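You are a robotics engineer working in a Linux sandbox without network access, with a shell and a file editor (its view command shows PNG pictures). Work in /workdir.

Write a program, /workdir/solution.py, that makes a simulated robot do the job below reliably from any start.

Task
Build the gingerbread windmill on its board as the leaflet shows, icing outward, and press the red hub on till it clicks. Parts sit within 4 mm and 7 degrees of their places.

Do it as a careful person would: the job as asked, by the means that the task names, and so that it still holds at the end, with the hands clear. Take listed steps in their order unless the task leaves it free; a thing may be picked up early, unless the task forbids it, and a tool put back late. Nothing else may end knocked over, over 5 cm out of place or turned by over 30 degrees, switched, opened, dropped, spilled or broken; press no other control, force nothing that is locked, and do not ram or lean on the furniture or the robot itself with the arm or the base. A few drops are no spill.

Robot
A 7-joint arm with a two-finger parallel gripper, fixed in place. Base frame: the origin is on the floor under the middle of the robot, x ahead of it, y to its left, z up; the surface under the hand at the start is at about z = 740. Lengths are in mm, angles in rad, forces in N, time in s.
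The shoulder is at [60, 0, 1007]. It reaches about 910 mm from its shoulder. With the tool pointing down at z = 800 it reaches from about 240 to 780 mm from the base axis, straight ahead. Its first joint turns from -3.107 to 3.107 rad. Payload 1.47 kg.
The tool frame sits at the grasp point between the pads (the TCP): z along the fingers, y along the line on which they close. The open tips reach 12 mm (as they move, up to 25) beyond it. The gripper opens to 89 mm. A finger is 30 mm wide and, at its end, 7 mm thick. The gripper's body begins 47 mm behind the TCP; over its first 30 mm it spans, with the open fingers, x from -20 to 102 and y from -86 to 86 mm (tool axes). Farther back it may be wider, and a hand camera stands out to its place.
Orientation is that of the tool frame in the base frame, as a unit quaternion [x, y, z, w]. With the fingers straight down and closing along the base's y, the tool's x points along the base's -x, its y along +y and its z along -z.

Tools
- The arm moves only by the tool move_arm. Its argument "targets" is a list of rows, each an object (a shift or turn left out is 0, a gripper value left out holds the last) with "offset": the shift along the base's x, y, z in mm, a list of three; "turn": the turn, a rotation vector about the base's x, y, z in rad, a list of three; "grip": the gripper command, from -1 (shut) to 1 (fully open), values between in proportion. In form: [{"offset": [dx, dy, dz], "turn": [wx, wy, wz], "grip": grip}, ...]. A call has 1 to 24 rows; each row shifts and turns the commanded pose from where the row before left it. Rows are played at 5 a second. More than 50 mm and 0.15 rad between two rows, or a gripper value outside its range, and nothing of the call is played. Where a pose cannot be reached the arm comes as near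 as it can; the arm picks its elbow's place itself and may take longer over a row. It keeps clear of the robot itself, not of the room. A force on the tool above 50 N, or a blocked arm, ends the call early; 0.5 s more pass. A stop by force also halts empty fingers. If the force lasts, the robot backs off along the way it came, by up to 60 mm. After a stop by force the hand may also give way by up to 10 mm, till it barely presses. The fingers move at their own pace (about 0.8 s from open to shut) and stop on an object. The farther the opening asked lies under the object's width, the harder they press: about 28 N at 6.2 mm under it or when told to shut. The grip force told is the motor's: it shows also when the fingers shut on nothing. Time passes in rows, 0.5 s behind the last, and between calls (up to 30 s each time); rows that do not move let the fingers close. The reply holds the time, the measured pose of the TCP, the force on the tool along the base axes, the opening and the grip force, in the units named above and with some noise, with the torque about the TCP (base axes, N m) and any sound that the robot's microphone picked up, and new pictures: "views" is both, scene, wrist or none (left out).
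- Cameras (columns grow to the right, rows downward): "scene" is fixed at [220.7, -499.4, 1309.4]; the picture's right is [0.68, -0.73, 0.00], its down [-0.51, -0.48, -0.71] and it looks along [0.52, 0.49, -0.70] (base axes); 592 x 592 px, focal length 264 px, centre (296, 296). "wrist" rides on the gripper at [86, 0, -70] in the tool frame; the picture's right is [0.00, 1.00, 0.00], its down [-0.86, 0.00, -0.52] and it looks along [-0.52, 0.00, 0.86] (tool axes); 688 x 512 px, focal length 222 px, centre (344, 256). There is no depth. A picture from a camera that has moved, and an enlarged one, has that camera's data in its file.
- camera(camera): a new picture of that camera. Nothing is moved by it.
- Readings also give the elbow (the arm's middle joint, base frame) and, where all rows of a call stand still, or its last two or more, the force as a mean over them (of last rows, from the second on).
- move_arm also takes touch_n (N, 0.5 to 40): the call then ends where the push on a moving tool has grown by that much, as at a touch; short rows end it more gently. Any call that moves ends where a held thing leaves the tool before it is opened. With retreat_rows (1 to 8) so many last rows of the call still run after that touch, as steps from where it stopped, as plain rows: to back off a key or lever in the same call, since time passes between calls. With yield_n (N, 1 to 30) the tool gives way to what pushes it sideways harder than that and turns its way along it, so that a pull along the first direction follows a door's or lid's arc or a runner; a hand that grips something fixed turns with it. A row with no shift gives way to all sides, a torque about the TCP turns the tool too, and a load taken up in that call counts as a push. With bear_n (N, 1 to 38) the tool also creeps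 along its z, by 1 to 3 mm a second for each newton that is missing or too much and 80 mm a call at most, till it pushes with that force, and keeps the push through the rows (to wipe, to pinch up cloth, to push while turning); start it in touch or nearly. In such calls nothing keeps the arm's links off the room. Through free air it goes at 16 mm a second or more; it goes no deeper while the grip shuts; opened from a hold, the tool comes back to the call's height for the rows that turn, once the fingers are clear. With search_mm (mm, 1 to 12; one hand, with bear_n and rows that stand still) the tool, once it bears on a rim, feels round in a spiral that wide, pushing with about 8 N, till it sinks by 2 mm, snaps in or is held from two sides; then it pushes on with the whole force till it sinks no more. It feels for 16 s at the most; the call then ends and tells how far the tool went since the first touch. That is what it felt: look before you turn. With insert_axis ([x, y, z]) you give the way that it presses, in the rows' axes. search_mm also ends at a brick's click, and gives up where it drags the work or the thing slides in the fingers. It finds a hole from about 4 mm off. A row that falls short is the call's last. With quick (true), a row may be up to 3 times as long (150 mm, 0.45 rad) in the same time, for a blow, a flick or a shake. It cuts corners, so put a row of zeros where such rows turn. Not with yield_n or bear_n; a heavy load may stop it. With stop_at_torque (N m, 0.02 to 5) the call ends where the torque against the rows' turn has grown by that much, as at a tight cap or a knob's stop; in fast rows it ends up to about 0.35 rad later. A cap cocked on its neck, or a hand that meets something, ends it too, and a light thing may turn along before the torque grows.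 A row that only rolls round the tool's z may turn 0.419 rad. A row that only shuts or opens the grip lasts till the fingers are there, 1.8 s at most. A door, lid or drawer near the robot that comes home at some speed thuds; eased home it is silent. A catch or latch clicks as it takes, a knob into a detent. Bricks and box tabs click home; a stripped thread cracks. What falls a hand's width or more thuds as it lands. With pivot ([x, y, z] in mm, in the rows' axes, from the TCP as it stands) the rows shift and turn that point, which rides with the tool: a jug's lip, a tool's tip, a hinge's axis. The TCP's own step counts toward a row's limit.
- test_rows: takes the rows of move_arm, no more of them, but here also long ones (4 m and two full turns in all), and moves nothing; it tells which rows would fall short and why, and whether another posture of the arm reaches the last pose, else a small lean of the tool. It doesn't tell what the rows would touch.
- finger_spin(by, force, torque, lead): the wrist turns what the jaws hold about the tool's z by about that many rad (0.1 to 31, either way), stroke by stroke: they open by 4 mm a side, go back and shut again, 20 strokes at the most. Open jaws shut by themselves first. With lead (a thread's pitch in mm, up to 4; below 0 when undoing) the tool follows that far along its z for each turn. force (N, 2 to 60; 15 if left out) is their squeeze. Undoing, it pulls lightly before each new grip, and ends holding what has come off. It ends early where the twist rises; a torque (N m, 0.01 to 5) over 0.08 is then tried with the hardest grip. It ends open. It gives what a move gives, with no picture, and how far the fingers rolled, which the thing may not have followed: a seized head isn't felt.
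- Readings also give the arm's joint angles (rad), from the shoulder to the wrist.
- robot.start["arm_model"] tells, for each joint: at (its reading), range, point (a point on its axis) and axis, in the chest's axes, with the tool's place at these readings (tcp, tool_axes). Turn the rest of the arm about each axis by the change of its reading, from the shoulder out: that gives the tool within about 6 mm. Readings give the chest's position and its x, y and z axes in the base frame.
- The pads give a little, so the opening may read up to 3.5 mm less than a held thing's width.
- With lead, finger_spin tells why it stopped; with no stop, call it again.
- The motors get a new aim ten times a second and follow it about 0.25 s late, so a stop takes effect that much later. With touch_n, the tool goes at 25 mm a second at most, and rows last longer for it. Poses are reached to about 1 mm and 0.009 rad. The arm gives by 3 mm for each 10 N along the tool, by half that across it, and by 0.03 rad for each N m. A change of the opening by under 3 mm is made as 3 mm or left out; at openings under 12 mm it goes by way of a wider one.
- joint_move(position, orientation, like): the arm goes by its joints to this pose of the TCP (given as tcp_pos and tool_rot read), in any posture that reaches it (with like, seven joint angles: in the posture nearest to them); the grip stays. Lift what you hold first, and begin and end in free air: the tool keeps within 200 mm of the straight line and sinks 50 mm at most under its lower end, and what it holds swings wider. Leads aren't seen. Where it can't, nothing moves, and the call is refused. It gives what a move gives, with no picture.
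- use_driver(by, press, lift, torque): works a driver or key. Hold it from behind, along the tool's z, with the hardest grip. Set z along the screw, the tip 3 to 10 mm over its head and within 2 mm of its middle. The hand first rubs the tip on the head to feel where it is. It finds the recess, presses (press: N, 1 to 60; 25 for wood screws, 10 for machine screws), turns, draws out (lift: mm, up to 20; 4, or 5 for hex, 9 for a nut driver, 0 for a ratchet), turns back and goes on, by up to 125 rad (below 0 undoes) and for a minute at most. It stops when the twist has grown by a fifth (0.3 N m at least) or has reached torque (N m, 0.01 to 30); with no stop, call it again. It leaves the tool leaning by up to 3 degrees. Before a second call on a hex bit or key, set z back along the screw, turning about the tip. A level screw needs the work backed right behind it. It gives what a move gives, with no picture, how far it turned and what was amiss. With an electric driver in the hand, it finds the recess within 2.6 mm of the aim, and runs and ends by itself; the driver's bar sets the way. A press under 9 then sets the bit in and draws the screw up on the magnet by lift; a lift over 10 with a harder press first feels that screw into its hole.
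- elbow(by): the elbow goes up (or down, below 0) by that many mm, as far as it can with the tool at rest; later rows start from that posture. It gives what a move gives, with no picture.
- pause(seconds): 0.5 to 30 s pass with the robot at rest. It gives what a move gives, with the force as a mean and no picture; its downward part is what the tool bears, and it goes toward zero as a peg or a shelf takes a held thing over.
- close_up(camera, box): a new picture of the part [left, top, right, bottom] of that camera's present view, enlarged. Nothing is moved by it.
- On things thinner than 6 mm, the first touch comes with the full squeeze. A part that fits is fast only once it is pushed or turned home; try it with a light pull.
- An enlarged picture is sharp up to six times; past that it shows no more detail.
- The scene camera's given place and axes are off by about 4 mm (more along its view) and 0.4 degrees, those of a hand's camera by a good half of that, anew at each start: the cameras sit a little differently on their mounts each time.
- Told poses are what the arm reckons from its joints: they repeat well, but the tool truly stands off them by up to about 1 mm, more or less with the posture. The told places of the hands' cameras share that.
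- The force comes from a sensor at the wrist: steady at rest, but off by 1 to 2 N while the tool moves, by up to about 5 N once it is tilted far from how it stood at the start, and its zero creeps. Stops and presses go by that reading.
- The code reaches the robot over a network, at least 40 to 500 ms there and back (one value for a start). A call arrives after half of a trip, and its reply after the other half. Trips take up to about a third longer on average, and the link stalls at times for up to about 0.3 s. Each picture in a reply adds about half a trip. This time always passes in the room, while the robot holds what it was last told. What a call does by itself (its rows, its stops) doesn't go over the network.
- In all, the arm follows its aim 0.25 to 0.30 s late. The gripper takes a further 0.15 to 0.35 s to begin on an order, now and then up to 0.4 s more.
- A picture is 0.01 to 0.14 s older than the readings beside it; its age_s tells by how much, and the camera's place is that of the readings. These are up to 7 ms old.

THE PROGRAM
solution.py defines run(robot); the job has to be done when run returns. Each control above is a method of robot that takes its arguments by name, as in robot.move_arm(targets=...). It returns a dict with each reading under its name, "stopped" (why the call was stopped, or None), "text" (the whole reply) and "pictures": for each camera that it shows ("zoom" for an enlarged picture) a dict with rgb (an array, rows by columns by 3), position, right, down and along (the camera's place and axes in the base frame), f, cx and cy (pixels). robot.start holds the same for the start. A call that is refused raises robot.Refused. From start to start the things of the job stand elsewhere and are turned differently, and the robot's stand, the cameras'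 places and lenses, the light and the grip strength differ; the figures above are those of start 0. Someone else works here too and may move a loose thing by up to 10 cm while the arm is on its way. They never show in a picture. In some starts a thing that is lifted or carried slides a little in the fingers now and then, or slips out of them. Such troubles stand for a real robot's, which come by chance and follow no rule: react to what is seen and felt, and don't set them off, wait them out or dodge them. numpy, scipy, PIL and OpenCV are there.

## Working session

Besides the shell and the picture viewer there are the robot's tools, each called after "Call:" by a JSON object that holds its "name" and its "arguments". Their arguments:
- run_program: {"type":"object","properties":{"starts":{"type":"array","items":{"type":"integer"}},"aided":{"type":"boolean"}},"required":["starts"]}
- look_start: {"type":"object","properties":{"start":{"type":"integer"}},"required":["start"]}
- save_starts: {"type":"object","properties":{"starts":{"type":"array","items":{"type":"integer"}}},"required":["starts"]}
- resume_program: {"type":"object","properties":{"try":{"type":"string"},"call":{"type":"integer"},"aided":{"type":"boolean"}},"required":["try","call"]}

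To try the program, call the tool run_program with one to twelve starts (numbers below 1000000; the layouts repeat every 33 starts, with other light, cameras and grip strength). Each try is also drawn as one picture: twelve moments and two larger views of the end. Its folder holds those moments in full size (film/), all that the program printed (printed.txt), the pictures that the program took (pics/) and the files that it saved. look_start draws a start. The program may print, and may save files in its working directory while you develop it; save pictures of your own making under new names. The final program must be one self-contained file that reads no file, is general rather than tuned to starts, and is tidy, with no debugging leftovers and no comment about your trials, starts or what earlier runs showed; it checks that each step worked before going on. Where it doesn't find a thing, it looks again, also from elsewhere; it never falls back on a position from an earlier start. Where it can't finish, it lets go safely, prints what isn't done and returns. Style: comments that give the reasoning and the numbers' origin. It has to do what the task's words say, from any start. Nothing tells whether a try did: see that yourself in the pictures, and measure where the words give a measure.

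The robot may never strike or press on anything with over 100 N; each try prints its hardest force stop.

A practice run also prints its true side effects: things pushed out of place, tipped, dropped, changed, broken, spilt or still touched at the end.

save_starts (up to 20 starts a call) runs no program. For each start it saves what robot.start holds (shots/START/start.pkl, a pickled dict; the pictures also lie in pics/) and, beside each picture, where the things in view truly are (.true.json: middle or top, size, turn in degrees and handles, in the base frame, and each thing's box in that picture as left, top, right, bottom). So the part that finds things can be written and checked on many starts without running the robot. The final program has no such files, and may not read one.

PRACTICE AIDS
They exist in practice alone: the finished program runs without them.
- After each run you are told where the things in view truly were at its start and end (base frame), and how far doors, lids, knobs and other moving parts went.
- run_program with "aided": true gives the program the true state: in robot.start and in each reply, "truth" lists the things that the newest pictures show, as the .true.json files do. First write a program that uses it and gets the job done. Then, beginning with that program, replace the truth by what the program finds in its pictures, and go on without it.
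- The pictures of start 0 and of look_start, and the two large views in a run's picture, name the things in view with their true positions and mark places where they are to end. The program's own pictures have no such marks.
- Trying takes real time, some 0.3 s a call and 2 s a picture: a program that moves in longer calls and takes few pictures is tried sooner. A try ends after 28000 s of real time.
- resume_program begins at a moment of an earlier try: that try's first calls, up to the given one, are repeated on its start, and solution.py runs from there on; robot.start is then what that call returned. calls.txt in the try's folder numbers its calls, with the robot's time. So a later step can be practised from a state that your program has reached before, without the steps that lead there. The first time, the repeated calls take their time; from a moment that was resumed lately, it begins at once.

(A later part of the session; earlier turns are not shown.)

```bash
cd /workdir && cat src/g_rig.py
```

```text
# ---------------------------------------------------------- moving and seeing

TABLE = 740         # height of the table's top, as given


class Trouble(Exception):
    """A step has not worked out; the message says how."""


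class Dropped(Trouble):
    """The part has left the fingers."""


class Slid(Trouble):
    """The part does not sit in the fingers as it was taken."""


class NoWay(Trouble):
    """A move cannot be made; nothing has been touched."""


class Moved(Trouble):
    """The board is not where it was."""


class OutOfReach(Trouble):
    """The hand cannot get at a seat where the board stands."""


def spread(shift, turn):
    """Six spreads, from those of the shift (mm) and of the turn (degrees)."""
    return np.r_[np.broadcast_to(shift, 3), np.broadcast_to(turn, 3) * DEG]


class Rig:
    """The robot, with what it knows of the things round it."""

    def __init__(self, robot):
        self.robot, self.arm = robot, Arm(robot.start)
        self.wrist, self.scene = (Camera(name, robot.start["pictures"][name]) for name in ("wrist", "scene"))
        self.things = []        # all that stands on the table or is held
        self.held, self.held_opening, self.sounds = None, None, []
        self.hold = Body("hold", None, np.eye(4), HAND)     # sits between the pads and carries the held part
        self.read(robot.start)

    def read(self, reply):
        self.tool = pose(reply["tcp_pos"], Rotation.from_quat(reply["tool_rot"]).as_rotvec())
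        self.q, self.opening, self.grip = np.array(reply["joint angles"]), reply["opening"], reply["finger_force"]
        self.stopped = reply["stopped"]
        self.settled = False
        self.sounds += [reply["heard"]] if reply.get("heard") else []
        if self.held and (self.opening < self.held_opening - 3 or "left the tool" in (self.stopped or "")):
            raise Dropped(f"the {self.let_go().name} slipped out of the fingers")

    def let_go(self):
        part, self.held = self.held, None
        part.place, part.parent = part.at(self.tool), None
        return part

    def inward(self, place):
        """The level way from a pose toward the robot."""
        return unit((self.arm.shoulder - place[:3, 3]) * (1, 1, 0))

    # Keeping clear

    def cloud(self, but=(), near=None, within=400):
        """Surface points of the things that stand about."""
        clouds = [np.zeros((0, 3))]
        for thing in self.things:
            if thing not in but and thing is not self.held:
                clouds.append(apply(thing.at(), thing.solid.cloud))
        points = np.vstack(clouds)
        return points if near is None else points[np.linalg.norm(points - near, axis=1) < within]

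    def hand_room(self, tool, opening, cloud, load=None, enough=25):
        """The room (counted up to `enough`) round the hand and its load, to a cloud and to the table."""
        places, halves = hand_boxes(round(opening))
        if load is not None:
            solid, place = load
            places = np.r_[places, [place @ pose(solid.middle)]]
            halves = np.r_[halves, [(solid.high - solid.low) / 2]]
        extent = np.einsum("kij,kj->ki", np.abs(places[:, :3, :3]), halves) + enough
        points = apply(inv(tool), cloud)
        points = points[np.all((points > (places[:, :3, 3] - extent).min(0))
                               & (points < (places[:, :3, 3] + extent).max(0)), 1)]
        placed = tool @ places
        lowest = np.min(placed[:, 2, 3] - np.sum(np.abs(placed[:, 2, :3]) * halves, 1))
        # Only the fingers are known to a millimetre; all else has to keep 4 mm more.
        return min(enough, lowest - TABLE, box_distance(places[:4], halves[:4], points),
                   box_distance(places[4:], halves[4:], points) - 4)

    def arm_room(self, q, cloud):
        """The same for the links from the elbow to the hand, which are some 60 mm in radius."""
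        chain = self.arm.chain(q)[:, 1:]
        line = np.linspace(chain[:, :-1], chain[:, 1:], 8).reshape(-1, 3)
        cloud = cloud[cloud[:, 2] > line[:, 2].min() - 100]
        nearest = cKDTree(cloud).query(line)[0].min() if len(cloud) else np.inf
        return min(nearest, line[:, 2].min() - TABLE) - 60

    def load(self):
        return self.held and (self.held.solid, self.held.at(np.eye(4)))

    def free(self, tools, margin):
        cloud = self.cloud()
        return all(self.hand_room(T, self.opening, cloud, self.load(), margin + 1) >= margin for T in tools)

    # Moving

    def glide(self, *legs, **options):
        """Go along straight legs (goal, mm a row). Tells whether nothing stopped the tool."""
        rows, at = [], self.tool
        for goal, pace in legs:
            shift, turn = goal[:3, 3] - at[:3, 3], turn_of(goal @ inv(at))
            count = int(np.ceil(max(np.linalg.norm(shift) / pace, np.linalg.norm(turn) / min(0.12, pace / 150), 1e-3)))
            rows += [dict(offset=(shift / count).tolist(), turn=(turn / count).tolist())] * count
            at = goal
        for first in range(0, len(rows), 24):
            self.read(self.robot.move_arm(targets=rows[first:first + 24], **options))
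            if self.stopped:
                return False
        return True

    def jaws(self, opening):
        """The opening follows the command in proportion, from 0 to 89 mm."""
        self.read(self.robot.move_arm(targets=[dict(grip=float(np.clip(opening / 44.5 - 1, -1, 1)))]))

    def perches(self, tool, q, cloud):
        """A chain of poses (with postures) that leads up and away from the things, by free straight steps."""
        def room(T):
            return self.hand_room(T, self.opening, cloud, self.load(), 40)

        chain = [(tool, q)]
        while len(chain) < 8:
            tool, q = chain[-1]
            inward, margin = self.inward(tool), min(room(tool) - 1, 8)
            ways = unit([EZ, EZ + inward, EZ - inward, EZ + np.cross(EZ, inward), EZ - np.cross(EZ, inward),
                         inward + EZ / 4, EZ + 0.4 * inward, EZ - 0.4 * inward, -tool[:3, 2]])
            goals = np.array([shifted(tool, way * 45) for way in ways])
            postures, reached = self.arm.follow(goals, np.tile(q, (len(goals), 1)))
            reached &= np.abs(postures - q).max(1) < 0.7
            worth = np.array([room(T) for T in goals]) + 25 * ways[:, 2] - 10 * self.arm.strain(postures)
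            for k in np.argsort(-worth):
                if reached[k] and all(room(between(tool, goals[k], share)) >= margin for share in (0.2, 0.45, 0.7, 1)):
                    chain.append((goals[k], postures[k]))
                    break
            else:
                break
        return chain

    def swing_is_free(self, a, b, cloud):
        """Joints that turn evenly from a to b must keep 25 mm all round; the model is good to 6 mm."""
        q = np.linspace(a, b, 2 + int(np.abs(b - a).max() / 0.05))
        tools = self.arm.forward(q)[0]
        return all(self.hand_room(T, self.opening, cloud, self.load(), 30) > 25
                   for T in tools[np.argsort(tools[:, 2, 3])]) and self.arm_room(q, cloud) > 25

    def travel(self, goal, q, look=None):
        """Go to a pose and posture: out of the near things in lines, over by the joints, in again in lines.

        `look` is called on the way in, two steps before the goal.
        """
        cloud = self.cloud()[::3]
        starts, ends = self.perches(self.tool, self.q, cloud), self.perches(goal, q, cloud)
        first = min(2, len(ends) - 1) if look else 0
        pairs = sorted(itertools.product(range(len(starts)), range(first, len(ends))), key=sum)
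        for detour, (i, j) in itertools.product((False, True), pairs):
            a, b = starts[i][1], ends[j][1]
            stops = [a, self.arm.drawn_in(a), self.arm.drawn_in(b), b] if detour else [a, b]
            if all(self.swing_is_free(*leg, cloud) for leg in zip(stops, stops[1:])):
                break
        else:
            raise NoWay("there is no free way for the arm")
        self.follow(starts[1:i + 1])
        for stop in stops[1:-1]:
            self.swing(self.arm.forward(stop[None])[0][0], stop)
        self.swing(*ends[j])
        self.follow(ends[first:j][::-1])
        if look:
            look()
        self.follow(ends[:first][::-1])

    def follow(self, perches):
        if not self.glide(*[(tool, 25) for tool, _ in perches]):
            raise Trouble(f"the arm was stopped on its way ({self.stopped})")

    def swing(self, goal, q, depth=0):
        """A move by the joints; one that strays far from the straight line is made in halves."""
        tools = self.arm.forward(np.linspace(self.q, q, 9))[0][:, :3, 3]
        stray = np.linalg.norm(tools - np.linspace(tools[0], tools[-1], 9), axis=1).max()
        try:
            if stray > 160 or tools[:, 2].min() < min(tools[0, 2], tools[-1, 2]) - 35:
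                raise self.robot.Refused("too wide a swing")
            self.read(self.robot.joint_move(position=goal[:3, 3].tolist(), like=q.tolist(),
                                            orientation=Rotation.from_matrix(goal[:3, :3]).as_quat().tolist()))
        except self.robot.Refused as refusal:
            if depth == 3:
                raise NoWay(f"the arm cannot make a move ({refusal})") from None
            half = (self.q + q) / 2
            self.swing(self.arm.forward(half[None])[0][0], half, depth + 1)
            self.swing(goal, q, depth + 1)
        if self.stopped:
            raise Trouble(f"the arm was stopped on its way ({self.stopped})")

    def visit(self, tools, margin=30):
        """Go to the best of some free poses; earlier ones are preferred. Tells whether there was one."""
        tools = np.reshape(tools, (-1, 4, 4))
        q, strain = self.arm.postures(tools)
        cost = strain + 0.03 * np.arange(len(q)) + 0.05 * np.abs(q - self.q).max(1)
        free = (k for k in np.argsort(cost)[:np.isfinite(cost).sum()]
                if self.free([tools[k]], margin) and self.arm_room(q[[k]], self.cloud()) > 30)
        for k in itertools.islice(free, 3):
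            with contextlib.suppress(NoWay):
                self.travel(tools[k], q[k])
                return True
        return False

    # Seeing

    def aimed(self, point, turn, slope, distance, bank=0):
        """The tool's pose that has the camera look at a point.

        The line of sight runs `turn` degrees off the way from the shoulder and `slope` degrees off straight
        down (at -31 the fingers hang plumb); then it is banked sideways.
        """
        ahead = level(heading(point - self.arm.shoulder) + turn * DEG)
        sight = ahead * np.sin(slope * DEG) - EZ * np.cos(slope * DEG)
        return pose(point, ahead * bank * DEG) @ frame(-sight * distance, np.cross(ahead, EZ), sight) @ inv(MOUNT)

    def picture(self, points=None, camera=None):
        """A picture, enlarged (six times at most) to as much as holds the given points."""
        if not self.settled:        # the arm creeps on for a moment after a move
            self.read(self.robot.pause(seconds=0.5))
        self.settled, camera = True, camera or self.wrist
        size = camera.size
        if points is not None:
            p = apply(inv(camera.at(self.tool)), points)
            pixels = np.clip(p[:, :2] / np.maximum(p[:, 2:], 10) * camera.f + size / 2, 0, size)
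            half = size * np.clip(np.max((np.ptp(pixels, axis=0) + 20) / size), 1 / 6, 1) / 2
            middle = np.clip((pixels.min(0) + pixels.max(0)) / 2, half, size - half)
        if points is None or half[0] > 0.45 * size[0]:
            picture = self.robot.camera(camera=camera.name)["pictures"][camera.name]
        else:
            box = np.r_[middle - half, middle + half].tolist()
            picture = self.robot.close_up(camera=camera.name, box=box)["pictures"]["zoom"]
        return self.view(picture, camera, self.tool, self.q)

    def view(self, picture, camera, tool, q):
        robot = [Body("hand", hand_solid(round(self.opening), camera is self.scene), np.eye(4), HAND)]
        if camera is self.scene:
            robot.append(Body("arm", self.arm.solid(q), np.eye(4)))
        return View(picture, camera, tool, robot)

    def shown(self, tool, q):
        """The area of the held part, in pixels, that the scene camera would see with the arm in this posture."""
        view = self.view(self.robot.start["pictures"]["scene"], self.scene, tool, q)
        return np.sum(view.render([self.held] + [t for t in self.hiding(view) if t is not self.held])[1] == 0)

    def hiding(self, view):
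        return self.things + view.robot

    def fit(self, views, seen, free, **options):
        return Fit(views, seen, free, self.hiding, **options)
```

```bash
cd /workdir && cat src/j_survey.py src/k_seats.py
```

```text
# -------------------------------------------------------- surveying the table

BOARD_TOP, TRAY_TOP = TABLE + 14, TABLE + 8
# Bearings (degrees) and distance from the shoulder of the spots from which the whole table is looked over.
SWEEPS = ((-35, 25, 85), 400), ((115, 55, -5, -65), 480), ((-50, 10, 70), 300)


class Survey:
    """Finds the board, the trays with their parts, the leaflet and the sacks, and finds things again."""

    def __init__(self, rig):
        self.rig = rig
        self.board, self.trays, self.parts = Body("board", SOLIDS["board"], np.eye(4)), [], []
        self.astray = set()     # the parts that no rack or seat holds in a known pose

    def begin(self):
        rig, views = self.rig, []
        rig.jaws(89)
        rig.glide((shifted(rig.tool, EZ * max(1, TABLE + 370 - rig.tool[2, 3])), 45))
        for sweep in SWEEPS:
            views += self.sweep(*sweep)
            rig.things, self.trays = [self.board], []
            if self.find_board(views, rig.arm.shoulder, 900) and self.find_trays(views) and self.find_leaflet(views):
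                break
        if not self.trays:
            raise Trouble("the board and the two trays were not found")
        for spot in self.likely_spots("sack", views, 2):
            self.add(Body("sack", SOLIDS["sack"], pose((*spot[:2], TABLE))))
        self.calibrate()
        self.fit_trays(views, spread((3, 3, 0.5), (0, 0, 1)))

    def add(self, part):
        self.parts.append(part)
        self.rig.things.append(part)
        return part

    def riders(self, base):
        """A tray or the board, and all that stands on it."""
        return [thing for thing in self.rig.things if thing.rides_on(base)]

    # Looking

    def sweep(self, bearings, radius):
        """Look down from 500 mm, which is above all that stands on the table."""
        rig, views = self.rig, []
        for bearing in bearings:
            spot = rig.arm.shoulder * (1, 1, 0) + level(bearing * DEG) * radius + EZ * TABLE
            if rig.visit([rig.aimed(spot, 0, -slope, 500) for slope in (6, 12, 18, 24)]):
                views.append(rig.picture())
        return views

    def look_round(self, spot, size):
        """Pictures of all within `size` of a spot, from three sides and by the scene camera."""
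        rig, views = self.rig, []
        area = spot + size * np.array(list(itertools.product((-1, 1), (-1, 1), (-0.2, 0.7))))
        for bank in (22, 0, -22):
            if rig.visit([rig.aimed(spot, 0, slope, distance, bank)
                          for distance in size + np.array([130, 230, 330]) for slope in (0, -15, 15, -30, 30, 42)], 50):
                if not rig.held and rig.opening < 80:       # open fingers hide less
                    rig.jaws(89)
                views.append(rig.picture(area))
        return views + [rig.picture(area, rig.scene)]

    def balance(self, views):
        """The board's icing tells the colour of the light; the tints are given for icing at a grey of 185."""
        icing = np.vstack([view.rgb[view.render([self.board] + view.robot)[2] == STUFFS.index("icing")] for view in views])
        if len(icing) > 500:
            cast = np.float32(np.median(icing, 0) / 185)
            views[0].mount.white = views[0].mount.white * cast
            for view in views:
                view.rgb /= cast

    # The large things

    def find_board(self, views, centre, reach):
        rig, board, riders = self.rig, self.board, self.riders(self.board)
        chart = Chart(views, lambda view: [t for t in rig.hiding(view) if t not in riders], centre, reach, 6)
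        built = [("bread", apply(t.place, t.solid.cloud[::12]), 0.2) for t in riders if t.name in ("wall", "gable")]
        for _, board.place in chart.search(board_marks() + built, BOARD_TOP, 120, 2):
            if not self.trays:
                self.balance(views)
            if rig.fit(views, riders, {board: spread((5, 5, 1), (0, 0, 2))}).support[board] > 0.4:
                return True
        return False

    def board_stays(self, view):
        """Whether a picture shows the board where it was, if it shows enough of it."""
        before = self.board.place
        fit = self.rig.fit([view], self.riders(self.board), {self.board: spread((3, 3, 1), (0, 0, 1))})
        (shift, turn), self.board.place = gap(before, self.board.place), before
        return fit.length[self.board] < 300 or (fit.support[self.board] > 0.4 and shift < 5 and turn < 2 * DEG)

    def follow_board(self):
        """Find the board again, with all that stands on it; someone may have moved it by up to 100 mm."""
        before = self.board.place
        if not self.find_board(self.look_round(before[:3, 3], 270), before[:3, 3], 330):
            self.board.place = before
            raise Trouble("the board was not found again")

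    def find_trays(self, views):
        """The two trays look much alike, so they are told apart as a pair."""
        rig = self.rig
        chart = Chart(views, rig.hiding, self.board.at()[:3, 3], 750, 8)
        found = [chart.search(tray_marks(packing), TRAY_TOP, 72, 2, 250) for packing in PACKING]
        pair = max((p for p in itertools.product(*found) if gap(p[0][1], p[1][1])[0] > 250),
                   key=lambda p: p[0][0] + p[1][0])
        if min(score for score, _ in pair) < 0.9:
            return False
        self.trays, self.parts = [Body("tray", solid, place) for solid, (_, place) in zip(TRAYS, pair)], []
        rig.things += self.trays
        for tray, packing in zip(self.trays, PACKING):
            for kind in packing:
                self.add(Body(kind, SOLIDS[kind], rack_pose(packing, kind), tray))
        self.fit_trays(views, spread((6, 6, 1), (0, 0, 2.5)))
        return True

    def fit_trays(self, views, doubt):
        for tray in self.trays:
            self.rig.fit(views, self.riders(tray), {tray: doubt})

    def find_leaflet(self, views):
        """The leaflet stands near the board, and in the arm's way."""
        rig, found = self.rig, []
        chart = Chart(views, rig.hiding, self.board.at()[:3, 3], 750, 8)
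        for score, place in chart.search(leaflet_marks(), TRAY_TOP, 72, 3, 150):
            if gap(place, self.board.at())[0] < 450:
                leaflet = Body("leaflet", LEAFLET, place)
                fit = rig.fit(views, [leaflet], {leaflet: spread((15, 10, 1), (0, 0, 3))})
                if fit.support[leaflet] > 0.45:
                    found.append((score + fit.support[leaflet] * min(1, fit.length[leaflet] / 400), leaflet))
        if found:
            rig.things.append(max(found, key=lambda f: f[0])[1])
        return bool(found)

    def calibrate(self):
        """The cameras' true places: the bare board must lie still when seen from all sides."""
        rig, board = self.rig, self.board
        for _ in range(3):
            views, sides, middle = [], [], board.at()[:3, 3]
            for turn, slope, bank in ((0, 15, 0), (0, -15, 35), (90, -31, 0), (180, -31, 0), (-90, -31, 0), (0, -15, -35)):
                if rig.visit([rig.aimed(middle, turn + aside, slope + lean, distance, bank)
                              for distance in (220, 280) for aside, lean in ((0, 0), (30, 0), (-30, 0), (0, 15), (0, -15))]):
                    if len(views) in (1, 3):
                        sides.append(rig.picture(apply(board.at(), board.solid.corners), rig.scene))
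                    views.append(rig.picture())
            before = board.place
            rig.fit(views, [board], {board: spread((4, 4, 1.5), (0.1, 0.1, 1)), rig.wrist: spread(2.5, 0.25)}, passes=4)
            if len(views) > 3 and all(self.board_stays(view) for view in views):
                self.balance(sides)
                if rig.fit(sides, [board], {rig.scene: spread((4, 4, 6), 0.4)}).support[board] > 0.4:
                    return
            rig.wrist.place, board.place = MOUNT, before
            self.follow_board()
        raise Trouble("the board was not seen well enough to set up the cameras")

    # Loose parts

    def base_under(self, point):
        """The tray or the board that lies under a point; None for the bare table."""
        return next((base for base in self.trays + [self.board]
                     if np.all(np.abs(apply(inv(base.at()), point)[:2]) < base.solid.high[:2] + 3)), None)

    def likely_spots(self, kind, views, count, but=None):
        """Where on the whole table a part of this kind may be."""
        hull = Hull(views, lambda view: [t for t in self.rig.hiding(view) if t is not but], kind,
                    self.board.at()[:3, 3], 750, 54, 6)
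        spots = []
        while len(spots) < count and (places := hull.search(1, 0)):
            spots.append(apply(places[0], hull.solid.middle))
            hull.score[np.linalg.norm((hull.grid - spots[-1])[..., :2], axis=-1) < 24] = -0.3
        return spots

    def make_out(self, part, spot, guesses=()):
        """Look closely round a spot, and give the part the pose there that explains most of its contour."""
        rig, found, before = self.rig, [], part.place
        views = self.look_round(np.r_[spot[:2], TRAY_TOP], 150)
        hull = Hull(views, lambda view: [t for t in rig.hiding(view) if t is not part], part.name, spot, 240, 200, 4)
        batches = [look_alikes(part.name, place) for place in hull.search(4, 25 if part.name in AXES else 9)]
        for batch in batches[:1] + [guesses] + batches[1:]:
            for part.place in batch:
                if rig.fit(views, [part], {part: spread(4, 8)}).support[part] > 0.3:
                    fit = rig.fit(views, [part], {part: spread(2, 4)})
                    if fit.shows(part) and fit.length[part] > 60:
                        found.append((fit.merit(part), fit.support[part], part.place))
            if any(support > 0.7 for _, support, _ in found):
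                break
        part.place = max(found, key=lambda f: f[0])[2] if found else before
        return bool(found)

    def locate(self, part, spot, guesses=()):
        """Find a loose part: near a spot first, then all over the table."""
        part.place, part.parent = part.at(), None
        views, sweeps, spots = [], list(SWEEPS), [spot]
        while not any(self.make_out(part, spot, guesses) for spot in spots):
            if not sweeps:
                raise Trouble(f"a {part.name} was not found")
            views += self.sweep(*sweeps.pop(0))
            spots, guesses = self.likely_spots(part.name, views, 2, part), ()
        part.place = righted(part.name, part.place, self.rig.inward(part.place))
        self.astray.add(part)
        part.parent = self.base_under(apply(part.place, part.solid.middle))
        if part.parent:
            part.place = inv(part.parent.at()) @ part.place

# ------------------------------------------------------- what the leaflet shows

# pose: of the part on the board (or on a tray); out: the shift that frees it; anchors: the parts that it goes onto.
Seat = collections.namedtuple("Seat", "name kind pose out anchors tray", defaults=[None])


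def pair_of(kind, make, out, anchors=()):
    """The seats of a left and a right part; `make` gives the pose for the side's sign along the board's x."""
    return [Seat(f"{side} {kind}", kind, make(sign), out, [a.replace("*", side) for a in anchors])
            for side, sign in (("left", -1), ("right", 1))]


def roof_pose(sign):
    """A roof lies on the gables' 45 degree slopes, with its eave in their notches at (56.2, 98.2)."""
    return frame((sign * 56.2, 30, 98.2), sign * EY, (-sign, 0, 1)) @ pose(-HALF * EY)


WALLS, GABLES, FENCES = ["left wall", "right wall"], ["front gable", "back gable"], ["left fence", "right fence"]
STEPS = [
    pair_of("wall", lambda s: pose((34 * s, 30, 0), EZ * s * np.pi / 2), 7 * EZ),
    [Seat("front gable", "gable", pose((0, -6, 0)), 100 * EZ, WALLS),
     Seat("back gable", "gable", pose((0, 66, 0), EZ * np.pi), 100 * EZ, WALLS)],
    [Seat("axle", "axle", pose((0, -9.5, RIDGE)), -86 * EY, GABLES)],
    [Seat("sail", "sail", pose((0, -10.2 - COLLAR - HALF, RIDGE)), -(PIN - COLLAR) * EY, ["axle"])],
    [Seat("hub", "hub", pose((0, -10.5 - STUB, RIDGE)), -(PIN - STUB) * EY, ["axle"])],
    pair_of("roof", roof_pose, 8 * EZ, GABLES),
    [Seat("stick", "stick", pose((0, 30, 158.3)), 6 * EZ, GABLES)],
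    pair_of("fork", lambda s: pose((108 * s, 45, 0)), 7 * EZ),
    pair_of("point", lambda s: pose((108 * s, 45, 0), EZ * np.pi / 2), 72 * EZ, ["* fork"]),
    pair_of("fence", lambda s: pose((103 * s, -75, 0)), 7 * EZ),
    pair_of("sack", lambda s: pose((30 * s, -82, 0)), 5 * EZ)]
SEATS = {seat.name: seat for step in STEPS for seat in step}


def resting_places(packing, kind):
    """Poses in which a tray can take a part, and how high the part has to be lifted out of each."""
    if kind == "sack":      # two lanes between the grooves are bare on either tray
        return [(pose((x, y, 0)), 3) for x in (-110, 0, 110) for y in (0, 85)]
    if kind in ("axle", "stick"):
        return [(rack_pose(packing, kind), 14)] if kind in packing else []
    places = []
    for groove, way in itertools.product(sorted(set(packing) & set(GROOVES)), (0, np.pi)):
        spot, (half, height) = pose((*packing[groove], 0), EZ * way), GROOVES[groove]
        if kind == "hub":       # it lies on the edges of the two rails
            places.append((spot @ pose(EZ * (height + np.sqrt(12 ** 2 - SLOT ** 2)), EZ * np.pi / 2) @ pose(8 * EY), 3))
        elif GROOVES[kind][1] >= height and (kind != "sail" or groove == "sail"):
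            places.append((spot @ pose(EZ * RESTING.get(kind, (0,))[0]), height))
    return places


def twins(kind):
    """Turns after which a part looks the same (some of them, where it is round)."""
    flips = [np.eye(4), pose(turn=EZ * np.pi)]
    quarters = [pose(turn=EY * k * np.pi / 2) for k in range(4)]
    rolls = [pose(turn=EY * a * DEG) for a in (0, 20, -20, 40, -40)]
    return dict(fork=flips, point=flips, fence=flips, axle=quarters, hub=rolls, roof=[np.eye(4), pose(74 * EZ, EY * np.pi)],
                sail=[a @ b for a in quarters for b in flips], stick=[a @ b for a in rolls[:3] for b in flips],
                sack=[pose(turn=EZ * a * DEG) for a in range(0, 360, 30)]).get(kind, flips[:1])


def righted(kind, place, toward):
    """Of the poses in which a part looks the same, that with its z axis most upward, or else toward the robot."""
    turns = [pose(turn=EY * a * DEG) for a in range(0, 360, 5)] if AXES.get(kind) == 1 else twins(kind)
    return max((place @ turn for turn in turns), key=lambda T: T[:3, 2] @ (EZ + 0.2 * toward))


def releases(kind):
    """Where, seen from its seat, a part may be let go, and what that costs."""
    if kind == "roof":
        # A finger is under the roof, so it is set into the notches steeper and falls the last bit.
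        return [(0.6 * (a / 20) ** 2, pose((0, HALF, 2 * HALF * np.sin(a * DEG)), EX * a * DEG) @ pose(-HALF * EY))
                for a in (4, 10, 15, 20, 25, 30, 36)]
    lifts = (0, 2, 4) if kind in ("stick", "point") else (0,)
    return [(0.08 * lift, pose(EZ * lift) @ twin) for lift in lifts for twin in twins(kind)]


@functools.lru_cache(maxsize=None)
def contacts(name, anchor):
    """The points of an anchor, in its own frame, that a seated part touches or nearly so."""
    seat, other = SEATS[name], SEATS[anchor]
    part = apply(inv(other.pose) @ seat.pose, SOLIDS[seat.kind].cloud)
    points = SOLIDS[other.kind].cloud
    return points[np.argsort(cKDTree(part).query(points)[0])[:40]]
```

```bash
cd /workdir && cat devh.py mk.py s4.py ed.py sm.py
```

```text
# ======== development harness (not part of the final program)
import pickle, time, base64, traceback, re, zlib
from PIL import Image
np.set_printoptions(precision=2, suppress=True, linewidth=200)
DEV = dict(n=0, fits=0, t=0, save=True)

class Spy:
    def __init__(s, robot): s.r = robot; s.start = robot.start; s.Refused = robot.Refused
    def __getattr__(s, name):
        f = getattr(s.r, name)
        def call(**k):
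            r = f(**k); DEV['n'] += 1; DEV['t'] = r.get('t', DEV['t']); DEV['last'] = r
            txt = [l for l in r['text'].split('\n') if not re.match(r'(t|tcp_pos|tool_rot|ft_force|torque|opening|finger_force|joint angles|elbow|chest \w+):', l)]
            extra = set(r) - {'t', 'tcp_pos', 'tool_rot', 'ft_force', 'torque', 'opening', 'finger_force', 'joint angles', 'elbow', 'chest position', 'chest axes', 'stopped', 'text', 'pictures', 'mean force', 'truth', 'taken', "joints allow a turn about the tool's z of"}
            extra = {k for k in extra if 'times' not in k and 'stopped in' not in k}
            if extra: print('   #%d %s keys' % (DEV['n'], name), {k: r[k] for k in extra})
            if DEV.get('text'): print('   #%d %s t %.1f' % (DEV['n'], name, DEV['t']), [l for l in txt if not re.match('mean force|joints allow', l)])
            if 'ft_force' in r and name not in ('close_up', 'camera'):
                F = np.array(r['ft_force'])
                odd = [l for l in txt if re.search('sound|click|thud|crack|short|stop|left|slid', l, re.I)]
                if r['stopped'] or odd or np.linalg.norm(F) > 3 or DEV.get('all'):
                    print('   #%d %s F' % (DEV['n'], name), F, 'open %.1f' % r['opening'], ' | '.join(odd or [str(r['stopped'])]).replace('the force on the tool changed by as much as was asked', 'TOUCH@').split('@')[0][:150])
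            return r
        return call

def overlay(fit, vi):
    v = fit.views[vi]; im = np.clip(v.rgb, 0, 255).astype(np.uint8).copy()
    for p in fit.probes:
        if p.view is v and hasattr(p, 'trust'):
            for px, t, c in zip(p.pixels, p.trust, p.contour):
                cv2.circle(im, tuple(np.round(px * 8).astype(int)), 6, ((0, 255, 0) if c else (0, 255, 255)) if t > .15 else (255, 0, 255), -1, cv2.LINE_AA, 3)
    return im

_fit = Rig.fit
def fit_(self, views, seen, free, **o):
    was = {b: b.place for b in free}; t = time.process_time()
    DEV['fits'] += 1
    again = len(seen) == 1 and len(views) > 2 and DEV.get('lastviews') is views; DEV['lastviews'] = views
    save = DEV['save'] and not again
    if save: keep_fit('fit%03d.pkl' % DEV['fits'], self, views, seen, free)
    f = _fit(self, views, seen, free, **o)
    d = lambda b: ' '.join('%.1f' % x for x in twist(inv(was[b]) @ b.place) * [1, 1, 1, 57.3, 57.3, 57.3])
    main = set(free) | {seen[0]}
    big = lambda b: np.abs(twist(inv(was[b]) @ b.place) * [1, 1, 1, 57.3, 57.3, 57.3]).max() > .9
    if not again or f.support[seen[0]] > .45: print('  fit%d #%d' % (DEV['fits'], DEV['n']), '; '.join('%s[%s]' % (b.name, d(b)) for b in free if big(b) or b.name == 'hold' or b is seen[0]), '| sup', ' '.join('%s %.2f/%d c%.2f' % (b.name, f.support[b], f.length[b], f.cover[b]) for b in seen[:2]), '%.1fs' % (time.process_time() - t))
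    if save and views: Image.fromarray(np.hstack([np.pad(overlay(f, k), ((0, 592 - views[k].size[1]), (0, 0), (0, 0))) for k in range(len(views))[-3:]])).save('fit%03d.jpg' % DEV['fits'], quality=88)
    return f
Rig.fit = fit_

def solid_key(s):
    for k, v in list(SOLIDS.items()) + [('tray0', TRAYS[0]), ('tray1', TRAYS[1]), ('leaflet', LEAFLET)]:
        if v is s: return k

def keep_fit(name, rig, views, seen, free):
    B = list(dict.fromkeys(rig.things + list(seen) + list(free) + [rig.hold, rig.wrist, rig.scene]))
    ix = lambda b: b if b is None or b is HAND else B.index(b)
    pickle.dump(dict(bodies=[(b.name, solid_key(b.solid), b.place, ix(b.parent)) for b in B], things=[ix(b) for b in rig.things], seen=[ix(b) for b in seen], free={ix(b): s for b, s in free.items()},
                     views=[(cv2.imencode('.jpg', np.clip(v.rgb * .7, 0, 255).astype(np.uint8), [1, 97, cv2.IMWRITE_JPEG_SAMPLING_FACTOR, cv2.IMWRITE_JPEG_SAMPLING_FACTOR_444])[1], v.f, v.centre, ix(v.mount), v.tool, [(b.solid.faces, b.parent) for b in v.robot]) for v in views]), open(name, 'wb'))

def dump(job):
    rig = job.rig; ix = lambda b: None if b is None else rig.things.index(b)
    sv = job.survey
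    return dict(n=DEV['n'], start={k: v for k, v in DEV['start'].items() if k in ('arm_model', 'chest position', 'chest axes')},
                cams={c.name: (c.f, c.size, c.place, c.white) for c in (rig.wrist, rig.scene)},
                things=[(b.name, solid_key(b.solid), b.place, ix(b.parent)) for b in rig.things], board=ix(sv.board),
                trays=[ix(b) for b in sv.trays], parts=[ix(b) for b in sv.parts], built={k: ix(b) for k, b in job.built.items()}, sounds=rig.sounds)

def restore(robot, S):
    st = dict(robot.start); st.update(S['start']); st['pictures'] = {n: dict(f=c[0], cx=c[1][0] / 2, cy=c[1][1] / 2, rgb=np.zeros((c[1][1], c[1][0], 3), np.uint8), position=EX, right=EX, along=EZ) for n, c in S['cams'].items()}
    robot.start = DEV['start'] = st; job = Job(robot); rig = job.rig; sv = job.survey; DEV['n'] = S['n']
    so = dict(SOLIDS, tray0=TRAYS[0], tray1=TRAYS[1], leaflet=LEAFLET)
    T = rig.things = [Body(n, so[k], p) for n, k, p, _ in S['things']]
    for b, (_, _, _, par) in zip(T, S['things']): b.parent = None if par is None else T[par]
    for c in (rig.wrist, rig.scene): c.place, c.white = S['cams'][c.name][2:]
    sv.board = T[S['board']]
    sv.trays, sv.parts, job.built = [T[i] for i in S['trays']], [T[i] for i in S['parts']], {k: T[i] for k, i in S['built'].items()}
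    rig.sounds = S.get('sounds', ['snap'] if 'left roof' in job.built else [])
    return job

def wrap(cls, name, say):
    f = getattr(cls, name)
    def g(self, *a, **k):
        msg = say(self, *a, **k)
        if msg: print(msg)
        return f(self, *a, **k)
    setattr(cls, name, g)

def at_choose(job, seats):
    if job.rig.held is None:
        job.rig.read(job.rig.robot.pause(seconds=0.5)); job.rig.settled = True
        pickle.dump(dump(job), open('state_%d.pkl' % DEV['n'], 'wb'))
    return '== %s at call %d t %.0f' % (seats[0].name if len(seats) == 1 else seats[0].kind, DEV['n'], DEV['t'])
wrap(Job, 'choose', at_choose)
tl = lambda T: np.degrees(np.arccos(np.clip(-T[2, 2], -1, 1)))
wrap(Job, 'take', lambda j, part, g, s, *a: ' take %s w%.0f g %.2f at %s depth %.0f cost %.2f tilt %.0f q %s' % (part.name, g.width, g.cost, g.pose[:3, 3], g.depth, s.cost, tl(s.berth.pose @ g.pose), s.q))
wrap(Job, 'put', lambda j, seat, g, s, *a: ' put %s cost %.2f tilt %.0f q %s' % (seat.name, s.cost, tl(s.berth.pose @ g.pose), s.q))

wrap(Job, 'present', lambda j, seat: ' PRESENT')
_adv = Job.advance
def adv(j, *a):
    left = _adv(j, *a); print('   left %.1f open %.1f' % (left, j.rig.opening)); return left
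Job.advance = adv
_wedge = Job.wedge
def wedge_(j, sack, goal):
    r = _wedge(j, sack, goal); print('   wedge short %.1f open %.1f grip %.1f' % (j.rig.tool[2, 3] - goal[2, 3], j.rig.opening, j.rig.grip)); return r
Job.wedge = wedge_
wrap(Job, 'slide_board', lambda j, seat: ' SLIDE BOARD for %s #%d' % (seat.name, DEV['n']))
_loc = Survey.locate
def loc_(s, p, *a):
    _loc(s, p, *a); T = p.at(); print('   found at', apply(T, p.solid.middle).round(), 'y', T[:3, 1], 'z', T[:3, 2], p.parent and p.parent.name)
Survey.locate = loc_
def inject(job, when):
    "dev only: let go part way through a swing"
    rig = job.rig; sw = Rig.swing; seen = collections.Counter(); rnd = np.random.default_rng(int(rig.tool[0, 3] * 100) + len(STATE))
    def swing(s, goal, q, depth=0):
        p = s.held
        if p and depth == 0 and gap(s.tool, goal)[0] > 120 and not seen[p]:
            seen[p] += 1
            if when(p, rnd):
                mid = s.q + (q - s.q) * rnd.uniform(.1, .9); sw(s, s.arm.forward(mid[None])[0][0], mid)
                print(' INJECT drop', p.name, apply(p.at(s.tool), p.solid.middle).round()); w = s.opening
                s.robot.move_arm(targets=[dict(grip=(w + 22) / 44.5 - 1)] + [{}] * 4); s.jaws(0)
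        sw(s, goal, q, depth)
    Rig.swing = swing
def report(job):
    out = []
    for n, p in job.built.items():
        d = inv(SEATS[n].pose) @ p.place
        out.append('%s %s %.0f' % (n, (SEATS[n].pose[:3, :3] @ (apply(d, p.solid.middle) - p.solid.middle)).round(1), gap(d, np.eye(4))[1] / DEG))
    print('BUILT', '; '.join(out).replace('  ', ' '))
_run = globals().get('run')
_Job = Job
wrap(Survey, 'locate', lambda s, p, spot, *a: ' LOCATE %s near %s #%d' % (p.name, spot.round(), DEV['n']))
wrap(Survey, 'follow_board', lambda s: ' FOLLOW BOARD #%d' % DEV['n'])
wrap(Job, 'inspect', lambda j: at_choose(j, [SEATS['stick']._replace(name='inspect')]))
def run(robot):
    global Job
    robot = Spy(robot); DEV['start'] = robot.start
    job = restore(robot, pickle.loads(zlib.decompress(base64.b64decode(STATE)))) if STATE else _Job(robot)
    DEV['job'] = job
    if STATE: job.survey.begin = lambda: None
    def whole():
        global Job
        Job = lambda r: job
        _run(robot)
    try:
        script(job, whole)
    except Exception:
        try: job.rig.picture(); job.rig.picture(apply(job.board.at(), job.board.solid.corners * 2), job.rig.scene); job.rig.picture(None, job.rig.scene)
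        except Exception: pass
        print('\n'.join(l for l in traceback.format_exc().split('\n') if '~~' not in l and '^^' not in l)[-900:])
    report(job)
    print('END call', DEV['n'], 't', DEV['t'])
    for l in SUMMARY[-12:]: _print(l)
    _print(' ' * max(0, 2600 - sum(len(l) for l in SUMMARY[-12:])))
SUMMARY = []; _print = print
def print(*a):
    s = ' '.join(str(x) for x in a); _print(s)
    if re.match('Trying|Giving|Not done|The |END|Traceback', s): SUMMARY.append(s[:100] if s[:5] != 'Trace' else s[-500:])
# mk.py script.py [state.pkl] : build a development solution.py
import sys,glob,base64,zlib
s=''.join(open(f).read() for f in sorted(glob.glob('/workdir/src/[a-w]_*.py')))
st=base64.b64encode(zlib.compress(open(sys.argv[2],'rb').read())).decode() if len(sys.argv)>2 else ''
open('/workdir/solution.py','w').write(s+open('/workdir/devh.py').read()+'\nSTATE = %r\n'%st+open(sys.argv[1]).read())
def script(job, whole):
    whole()
def sub(f,a,b):
    f='/workdir/src/'+f if '/' not in f and f[1]=='_' else f
    s=open(f).read(); assert s.count(a)==1,(f,s.count(a),a); open(f,'w').write(s.replace(a,b))
def cut(f,a,b,new):
    "replace from the start of a up to (not including) the start of b"
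    f='/workdir/src/'+f if '/' not in f and f[1]=='_' else f
    s=open(f).read(); i=s.index(a); j=len(s) if b is None else s.index(b,i+1); open(f,'w').write(s[:i]+new+s[j:])
# sm.py run_dirs : short logs (only steps with something unusual)
import sys,re
for d in sys.argv[1:]:
    print('###',d); blocks=re.split(r'(?m)^(?===)',open(d+'/printed.txt').read()); quiet=[]
    for b in blocks:
        L=[l for l in b.split('\n') if l.strip() and not l.startswith('  fit') and not (re.match(r'   #\d+ \w+ F',l) and not re.search('heard|blocked|left the|force on|short',l)) and 'keys' not in l]
        odd=[l for l in L if re.search(r'Trying|Giving|PRESENT|LOCATE|FOLLOW|SLIDE|INJECT|Trace|Error|Not done|heard: (?!snap)|left (\d\d|[2-9])|BUILT',l)]
        if b.startswith('==') and not odd: quiet.append(L[0].split(' at ')[0][3:].replace(' ','_')); continue
        if quiet: print('ok:',' '.join(quiet)); quiet=[]
        for l in L:
            if l.startswith('END'): print(l); break
            l=re.sub(r' q \[.*','',l); l=re.sub(r'\s+',' ',l)
            if l.startswith('BUILT'):
                bad=[p for p in l[6:].split('; ') if p and max(abs(float(x)) for x in re.search(r'\[(.*)\]',p)[1].split())>2]
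                l='BUILT %d, >2mm: %s'%(l.count('['),'; '.join(bad))
            print(l[:200])
```

```bash
cd /workdir && cat src/d_vision.py
```

```text
# -------------------------------------------------------------------- vision

# The wrist camera's given place on the tool: x is the picture's right, z its line of sight.
MOUNT = frame((86, 0, -70), EY, (-0.5164, 0, 0.8563))
HAND = "hand"       # parent of all that rides with the tool


class Body:
    """A solid (or a camera's mount) with a pose in its parent's frame."""

    def __init__(self, name, solid, place, parent=None):
        self.name, self.solid, self.place, self.parent = name, solid, place, parent

    def at(self, tool=None):
        if self.parent is None:
            return self.place
        return (tool if self.parent is HAND else self.parent.at(tool)) @ self.place

    def rides_on(self, other):
        return self is other or (isinstance(self.parent, Body) and self.parent.rides_on(other))


class Camera(Body):
    """A camera's place, its lens and the colour that white has in its pictures."""

    def __init__(self, name, picture):
        told = frame(picture["position"], picture["right"], picture["along"])
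        super().__init__(name, None, *((MOUNT, HAND) if name == "wrist" else (told, None)))
        self.f, self.size, self.white = picture["f"], np.array(picture["rgb"].shape[1::-1]), np.ones(3)


class View:
    """A picture, with the tool's pose and what there was of the robot to hide things when it was taken."""

    def __init__(self, picture, mount, tool, robot):
        self.rgb = picture["rgb"].astype(np.float32) / np.float32(mount.white)
        self.f, self.centre = picture["f"], np.array([picture["cx"], picture["cy"]])
        self.size = np.array(self.rgb.shape[1::-1])
        self.mount, self.tool, self.robot = mount, tool, robot

    def camera(self):
        return self.mount.at(self.tool)

    def project(self, points):
        """Pixel coordinates (whole numbers are pixel middles) and depths of base-frame points."""
        p = apply(inv(self.camera()), points)
        depth = np.maximum(p[..., 2], 1.0)
        return p[..., :2] / depth[..., None] * self.f + self.centre - 0.5, p[..., 2]

    def inside(self, pixels, depth, margin=3):
        return (depth > 15) & np.all((pixels > margin) & (pixels < self.size - 1 - margin), -1)

    def sample(self, image, pixels):
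        pixels = pixels.astype(np.float32)
        return cv2.remap(image, pixels[..., 0], pixels[..., 1], cv2.INTER_LINEAR, borderMode=cv2.BORDER_REPLICATE)

    def render(self, bodies):
        """For each pixel: 1 / depth, the index of the body seen there (else -1) and its stuff."""
        near = np.zeros(self.size[::-1], np.float32)
        owner = np.full(self.size[::-1], -1, np.int16)
        stuffs = np.zeros(self.size[::-1], np.uint8)
        into_camera = inv(self.camera())
        for index, body in enumerate(bodies):
            T, solid = into_camera @ body.at(self.tool), body.solid
            corners = apply(T, solid.corners)
            if corners[:, 2].min() > 5:
                box = corners[:, :2] / corners[:, 2:] * self.f + self.centre
                if np.any(box.max(0) < 0) or np.any(box.min(0) > self.size):
                    continue
            normals = solid.normals @ T[:3, :3].T
            offsets = np.sum(normals * apply(T, solid.anchors), 1)
            for k in np.flatnonzero(offsets < -1e-3):
                loops = [apply(T, loop) for loop in solid.faces[k][0]]
                if loops[0][:, 2].min() < 5:
                    continue
                loops = [p[:, :2] / p[:, 2:] * self.f + self.centre - 0.5 for p in loops]
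                every = np.vstack(loops)
                low = np.maximum(every.min(0), 0).astype(int)
                high = np.minimum(every.max(0) + 2, self.size).astype(int)
                if np.any(high <= low):
                    continue
                mask = np.zeros((high - low)[::-1], np.uint8)
                cv2.fillPoly(mask, [np.round((p - low) * 8).astype(np.int32) for p in loops], 1, shift=3)
                u, v = ((np.arange(low[i], high[i]) + 0.5 - self.centre[i]) / self.f for i in (0, 1))
                n = normals[k] / offsets[k]
                face = np.minimum(n[0] * u + n[1] * v[:, None] + n[2], self.nearest(solid.faces[k][0][0], T))
                window = np.s_[low[1]:high[1], low[0]:high[0]]
                front = (mask > 0) & (face > near[window])
                near[window][front] = face[front]
                owner[window][front] = index
                stuffs[window][front] = STUFFS.index(solid.faces[k][2])
        return near, owner, stuffs

    @staticmethod
    def nearest(loop, T):
        return 1 / (loop @ T[2, :3] + T[2, 3]).min()


def likeness(rgb, stuff):
    """How well colours (0 to 1) pass for a stuff; shading changes the ratios of the channels little."""
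    logs = np.log(np.maximum(rgb, 0) + 6)
    tint = np.stack([logs[..., 0] - logs[..., 1], logs[..., 1] - logs[..., 2], logs.max(-1)], -1)
    low, high = TINT_LOW[stuff], TINT_HIGH[stuff]
    off = np.maximum(np.maximum(low - tint, tint - high), 0) / (0.08, 0.10, 0.25)
    return np.exp(-0.5 * np.sum(off ** 2, -1))


class Probes:
    """Points on the edges of a body that a view should show, and how to look for them."""

    def __init__(self, view, body, near, count=900):
        self.view, self.body = view, body
        solid, T = body.solid, body.at(view.tool)
        eye = apply(inv(T), view.camera()[:3, 3])
        sight = unit(eye - (solid.a + solid.b) / 2)
        facing = np.sum(solid.n * sight, 1), np.sum(solid.m * sight, 1)
        contour = (facing[0] > 0) != (facing[1] > 0)
        crease = solid.sharp & (np.minimum(*facing) > 0.1)
        # Decor lies on a biscuit's faces, and cannot be made out when these are seen at under 12 degrees.
        edges = np.flatnonzero((contour | crease) & ~(solid.decor & (sight[:, 1] * np.sign(solid.a[:, 1]) < 0.2)))
        length = np.linalg.norm(solid.b - solid.a, axis=1)
        number = np.ceil(length[edges] / max(1.2, length[edges].sum() / count)).astype(int)
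        edge = np.repeat(edges, number)
        share = np.concatenate([(np.arange(n) + 0.5) / n for n in number])
        span = length[edge] / np.repeat(number, number)
        local = solid.a[edge] + (solid.b - solid.a)[edge] * share[:, None]
        along = unit(solid.b - solid.a)[edge]
        # The way across the edge, square to the line of sight and pointing off the body.
        across = np.cross(along, unit(local - eye))
        slant = np.linalg.norm(across, axis=1)
        across *= np.where(np.sum(across * (solid.n + solid.m)[edge], 1) < 0, -1, 1)[:, None]
        pixels, depth = view.project(apply(T, local))
        normal = across @ (view.camera()[:3, :3].T @ T[:3, :3]).T
        normal = normal[:, :2] / (np.linalg.norm(normal[:, :2], axis=1, keepdims=True) + 1e-9)
        # A point is hidden where the picture is nearer on either side of its edge.
        sides = [view.sample(near, (pixels + normal * side)[None])[0] for side in (-2.5, 2.5)]
        hidden = 1 / (np.minimum(*sides) + 1e-9) < depth - 1.0 - 3 * depth / view.f
        crowded = 1 / (sides[1] + 1e-9) < depth - 4.0 - 12 * depth / view.f
        keep = view.inside(pixels, depth) & ~hidden & ~crowded & (slant > 0.12)
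        self.edge, self.share, self.local = edge[keep], share[keep], local[keep]
        self.pixels, self.depth, self.normal = pixels[keep], depth[keep], normal[keep]
        self.contour, self.stuff = contour[self.edge], solid.stuff[self.edge]
        self.span = (span * slant)[keep]
        self.points = apply(T, self.local)

    def gradient(self):
        """Pixels that each point moves across its edge for a millimetre along the base's axes."""
        ray = (self.pixels + 0.5 - self.view.centre) / self.view.f
        g = np.c_[self.normal, -np.sum(self.normal * ray, 1)] * (self.view.f / self.depth)[:, None]
        return g @ self.view.camera()[:3, :3].T

    def jacobian(self, free):
        """The same for small shifts and turns of each free body, in that body's own frame."""
        g, blocks = self.gradient(), []
        for body in free:
            sign = int(self.body.rides_on(body)) - int(self.view.mount.rides_on(body))
            T = body.at(self.view.tool)
            blocks += [sign * g @ T[:3, :3], sign * np.cross(self.points - T[:3, 3], g) @ T[:3, :3]]
        return np.hstack(blocks)

    def scan(self, reach, steps=20):
        """Rate how much the picture looks like each point's edge, up to `reach` pixels to either side."""
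        self.step = max(0.7, reach / steps)
        image = cv2.GaussianBlur(self.view.rgb, (0, 0), max(0.8, 0.7 * self.step))
        self.offsets = np.arange(-steps, steps + 1) * self.step
        line = np.arange(-steps - 3, steps + 4)[:, None] * self.step * self.normal[:, None] + self.pixels[:, None]
        tangent = self.normal[:, None, ::-1] * (1, -1) * max(1.5, self.step)
        colour = sum(self.view.sample(image, line + tangent * k) for k in (-1, 0, 1)) / 3
        bright = (colour[:, :-6] + colour[:, 6:]).mean(-1) / 2
        self.slope = np.linalg.norm(colour[:, 4:-2] - colour[:, 2:-4], axis=-1)
        contrast = self.slope / (bright + 25)
        stuff = self.stuff[:, None]
        inner, outer = likeness(colour[:, :-6], stuff), likeness(colour[:, 6:], stuff)
        # A crease has the same stuff on both sides. Piping is too thin to show its full colour,
        # but is lighter than its ground if white, and darker if red.
        fitting = np.where(self.contour[:, None], inner * (1 - 0.45 * outer), 0.7 * inner * outer)
        lighter = (colour[:, 2:-4] - colour[:, 4:-2])[..., 2] > 0
        for name, light in (("white piping", True), ("red piping", False)):
            fitting = np.where(stuff == STUFFS.index(name), (lighter == light) * (0.3 + 0.7 * inner), fitting)
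        padded = np.pad(self.slope, ((0, 0), (1, 1)), mode="edge")
        before, after = padded[:, :-2], padded[:, 2:]
        peak = (self.slope > before) & (self.slope > after)
        self.rating = peak * fitting * contrast ** 2 / (contrast ** 2 + 0.09 ** 2)
        self.places = self.offsets + self.step * peak * (after - before) / (2 * (2 * self.slope - before - after) + 1e-6)

    def match(self, expected, width):
        """The best edge near where each point is expected: its offset, and the trust in it (0 to 1)."""
        rating = self.rating * np.exp(-0.5 * ((self.places - expected[:, None]) / width[:, None]) ** 2)
        best = rating.argmax(1)[:, None]
        return np.take_along_axis(self.places, best, 1)[:, 0], np.take_along_axis(rating, best, 1)[:, 0]

    def score(self, expected, width):
        """How well each row of expected offsets meets the edges; `width` is in pixels."""
        spread = np.exp(-0.5 * (np.arange(-6, 7) * self.step / max(width, 0.8 * self.step)) ** 2)
        padded = np.pad(self.rating, ((0, 0), (7, 7)))
        smooth = np.max([w * padded[:, k:k + len(self.offsets) + 2] for k, w in enumerate(spread)], 0)
        smooth[:, [0, -1]] = 0
        index = np.clip(np.round((expected - self.offsets[0]) / self.step) + 1, 0, len(self.offsets) + 1)
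        return smooth[np.arange(len(smooth)), index.astype(int)] @ self.span


class Fit:
    """Moves bodies till their edges lie on those in the pictures.

    `free` gives, for each body that may move, the spread (six numbers, in its own frame) of what
    is known about its pose. `seen` are the bodies whose edges count, `hiding(view)` all that may
    stand in the way. Afterwards `support[body]` is the share of a body's contour that was found,
    `length[body]` how much of it was in sight, `cover[body]` the share of its area that has
    the right colour, and `spread[body]` the doubt that is left.
    """

    def __init__(self, views, seen, free, hiding, search=True, passes=3):
        self.views, self.seen, self.free, self.hiding = views, seen, list(free), hiding
        self.sigma = np.maximum(np.concatenate([free[body] for body in self.free]), 1e-5)
        self.prior = [body.place for body in self.free]
        self.cov = np.diag(self.sigma ** 2)
        self.support = {body: 0.0 for body in seen}
        self.length, self.cover = dict(self.support), dict(self.support)
        for number in range(passes):
            if not self.look(wide=number == 0):
                break
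            self.settle(self.search() if search and number == 0 else np.zeros(len(self.sigma)))
        doubt = np.sqrt(np.diag(self.cov)).reshape(-1, 6)
        self.spread = dict(zip(self.free, doubt))

    def merit(self, body):
        """The length of contour that was found, less that which was not."""
        return (2 * self.support[body] - 1) * self.length[body]

    def shows(self, body):
        """Whether the body is there. Piping, blurred, takes the right colour from up to 70 % of an iced face."""
        return self.support[body] > 0.45 and self.cover[body] > (0.25 if body.solid.decor.any() else 0.5)

    def look(self, wide):
        self.probes, right, area = [], 0, 0
        for view in self.views:
            near, owner, stuffs = view.render(self.seen + [b for b in self.hiding(view) if b not in self.seen])
            shown = (owner >= 0) & (owner < len(self.seen))
            right = right + np.bincount(owner[shown], likeness(view.rgb[shown], stuffs[shown]), len(self.seen))
            area = area + np.bincount(owner[shown], minlength=len(self.seen))
            for body in self.seen:
                probes = Probes(view, body, near)
                if len(probes.edge) >= 6:
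                    probes.J = probes.jacobian(self.free)
                    doubt = np.sqrt(((probes.J * self.sigma) ** 2).sum(1))
                    probes.scan(3 * np.percentile(doubt, 75) if wide else 1.5 * view.f / np.median(probes.depth))
                    self.probes.append(probes)
        self.cover = dict(zip(self.seen, right / (area + 30)))
        return bool(self.probes)

    def search(self, draws=900):
        """Body after body: the best of many poses drawn from its prior, then again and again round the best."""
        random, step = np.random.default_rng(0), np.zeros(len(self.sigma))
        for first in range(0, len(step), 6):
            own = np.s_[first:first + 6]
            sigma, moving = self.sigma[own], [p for p in self.probes if p.J[:, own].any()]
            # Edges that wait for no later body are the surest guide, if there are enough of them.
            probes = [p for p in moving if not p.J[:, first + 6:].any()]
            probes = probes if sum(p.span.sum() for p in probes) > 150 else moving
            if not probes or sigma.max() < 0.5:
                continue
            tries = random.normal(size=(draws, 6)) * sigma * np.linspace(0, 1.5, draws)[:, None]
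            for narrow in (0.35, 0.2, 0.12, 0.06, 0.03):
                score = sum(p.score(p.J @ step + tries @ p.J[:, own].T, narrow * p.offsets[-1] / 3) for p in probes)
                # A step of one spread has to gain 2 mm of edge, and a 250th of all that is found.
                score -= (2 + 0.004 * score.max()) * np.sum((tries / sigma) ** 2, 1)
                best = tries[np.argsort(-score)[:30]]
                steps = random.normal(size=tries.shape) * sigma * narrow * random.uniform(0.2, 1.5, (draws, 1))
                tries = np.vstack([best, (np.repeat(best, draws // 30, 0) + steps)[30:]])
            step[own] = tries[0]
        return step

    def settle(self, step):
        """Weighted least squares, with ever less patience for edges that lie off."""
        moved = np.concatenate([twist(inv(T) @ body.place) for T, body in zip(self.prior, self.free)])
        for patience in (2.5, 2.0, 1.6, 1.3, 1.0, 1.0):
            normal, right = np.diag(self.sigma ** -2.0), -moved / self.sigma ** 2
            for p in self.probes:
                # An edge is good to some 0.2 mm or half a pixel, and its errors persist over some 8 mm.
                error = np.hypot(0.2 * p.view.f / p.depth, 0.5 * p.step / 0.7)
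                p.found, p.trust = p.match(p.J @ step, 1.3 * patience * error)
                weight = p.trust * p.span / 8 / error ** 2
                # Glare and rounded edges swell or shrink a whole contour by as much, so that tells nothing.
                swell = weight * p.contour
                pull = p.J.T * weight - np.outer(p.J.T @ swell, swell) / (swell.sum() + np.median(error) ** -2)
                normal += pull @ p.J
                right += pull @ p.found
            step = np.linalg.solve(normal, right)
        self.cov = np.linalg.inv(normal)
        for body, d in zip(self.free, step.reshape(-1, 6)):
            body.place = body.place @ pose(d[:3], d[3:])
        for body in self.seen:
            own = [p for p in self.probes if p.body is body]
            self.length[body] = sum(p.span @ p.contour for p in own)
            found = sum((p.span * p.contour) @ np.minimum(p.trust / 0.3, 1) for p in own)
            self.support[body] = found / (self.length[body] + 1e-6)
```

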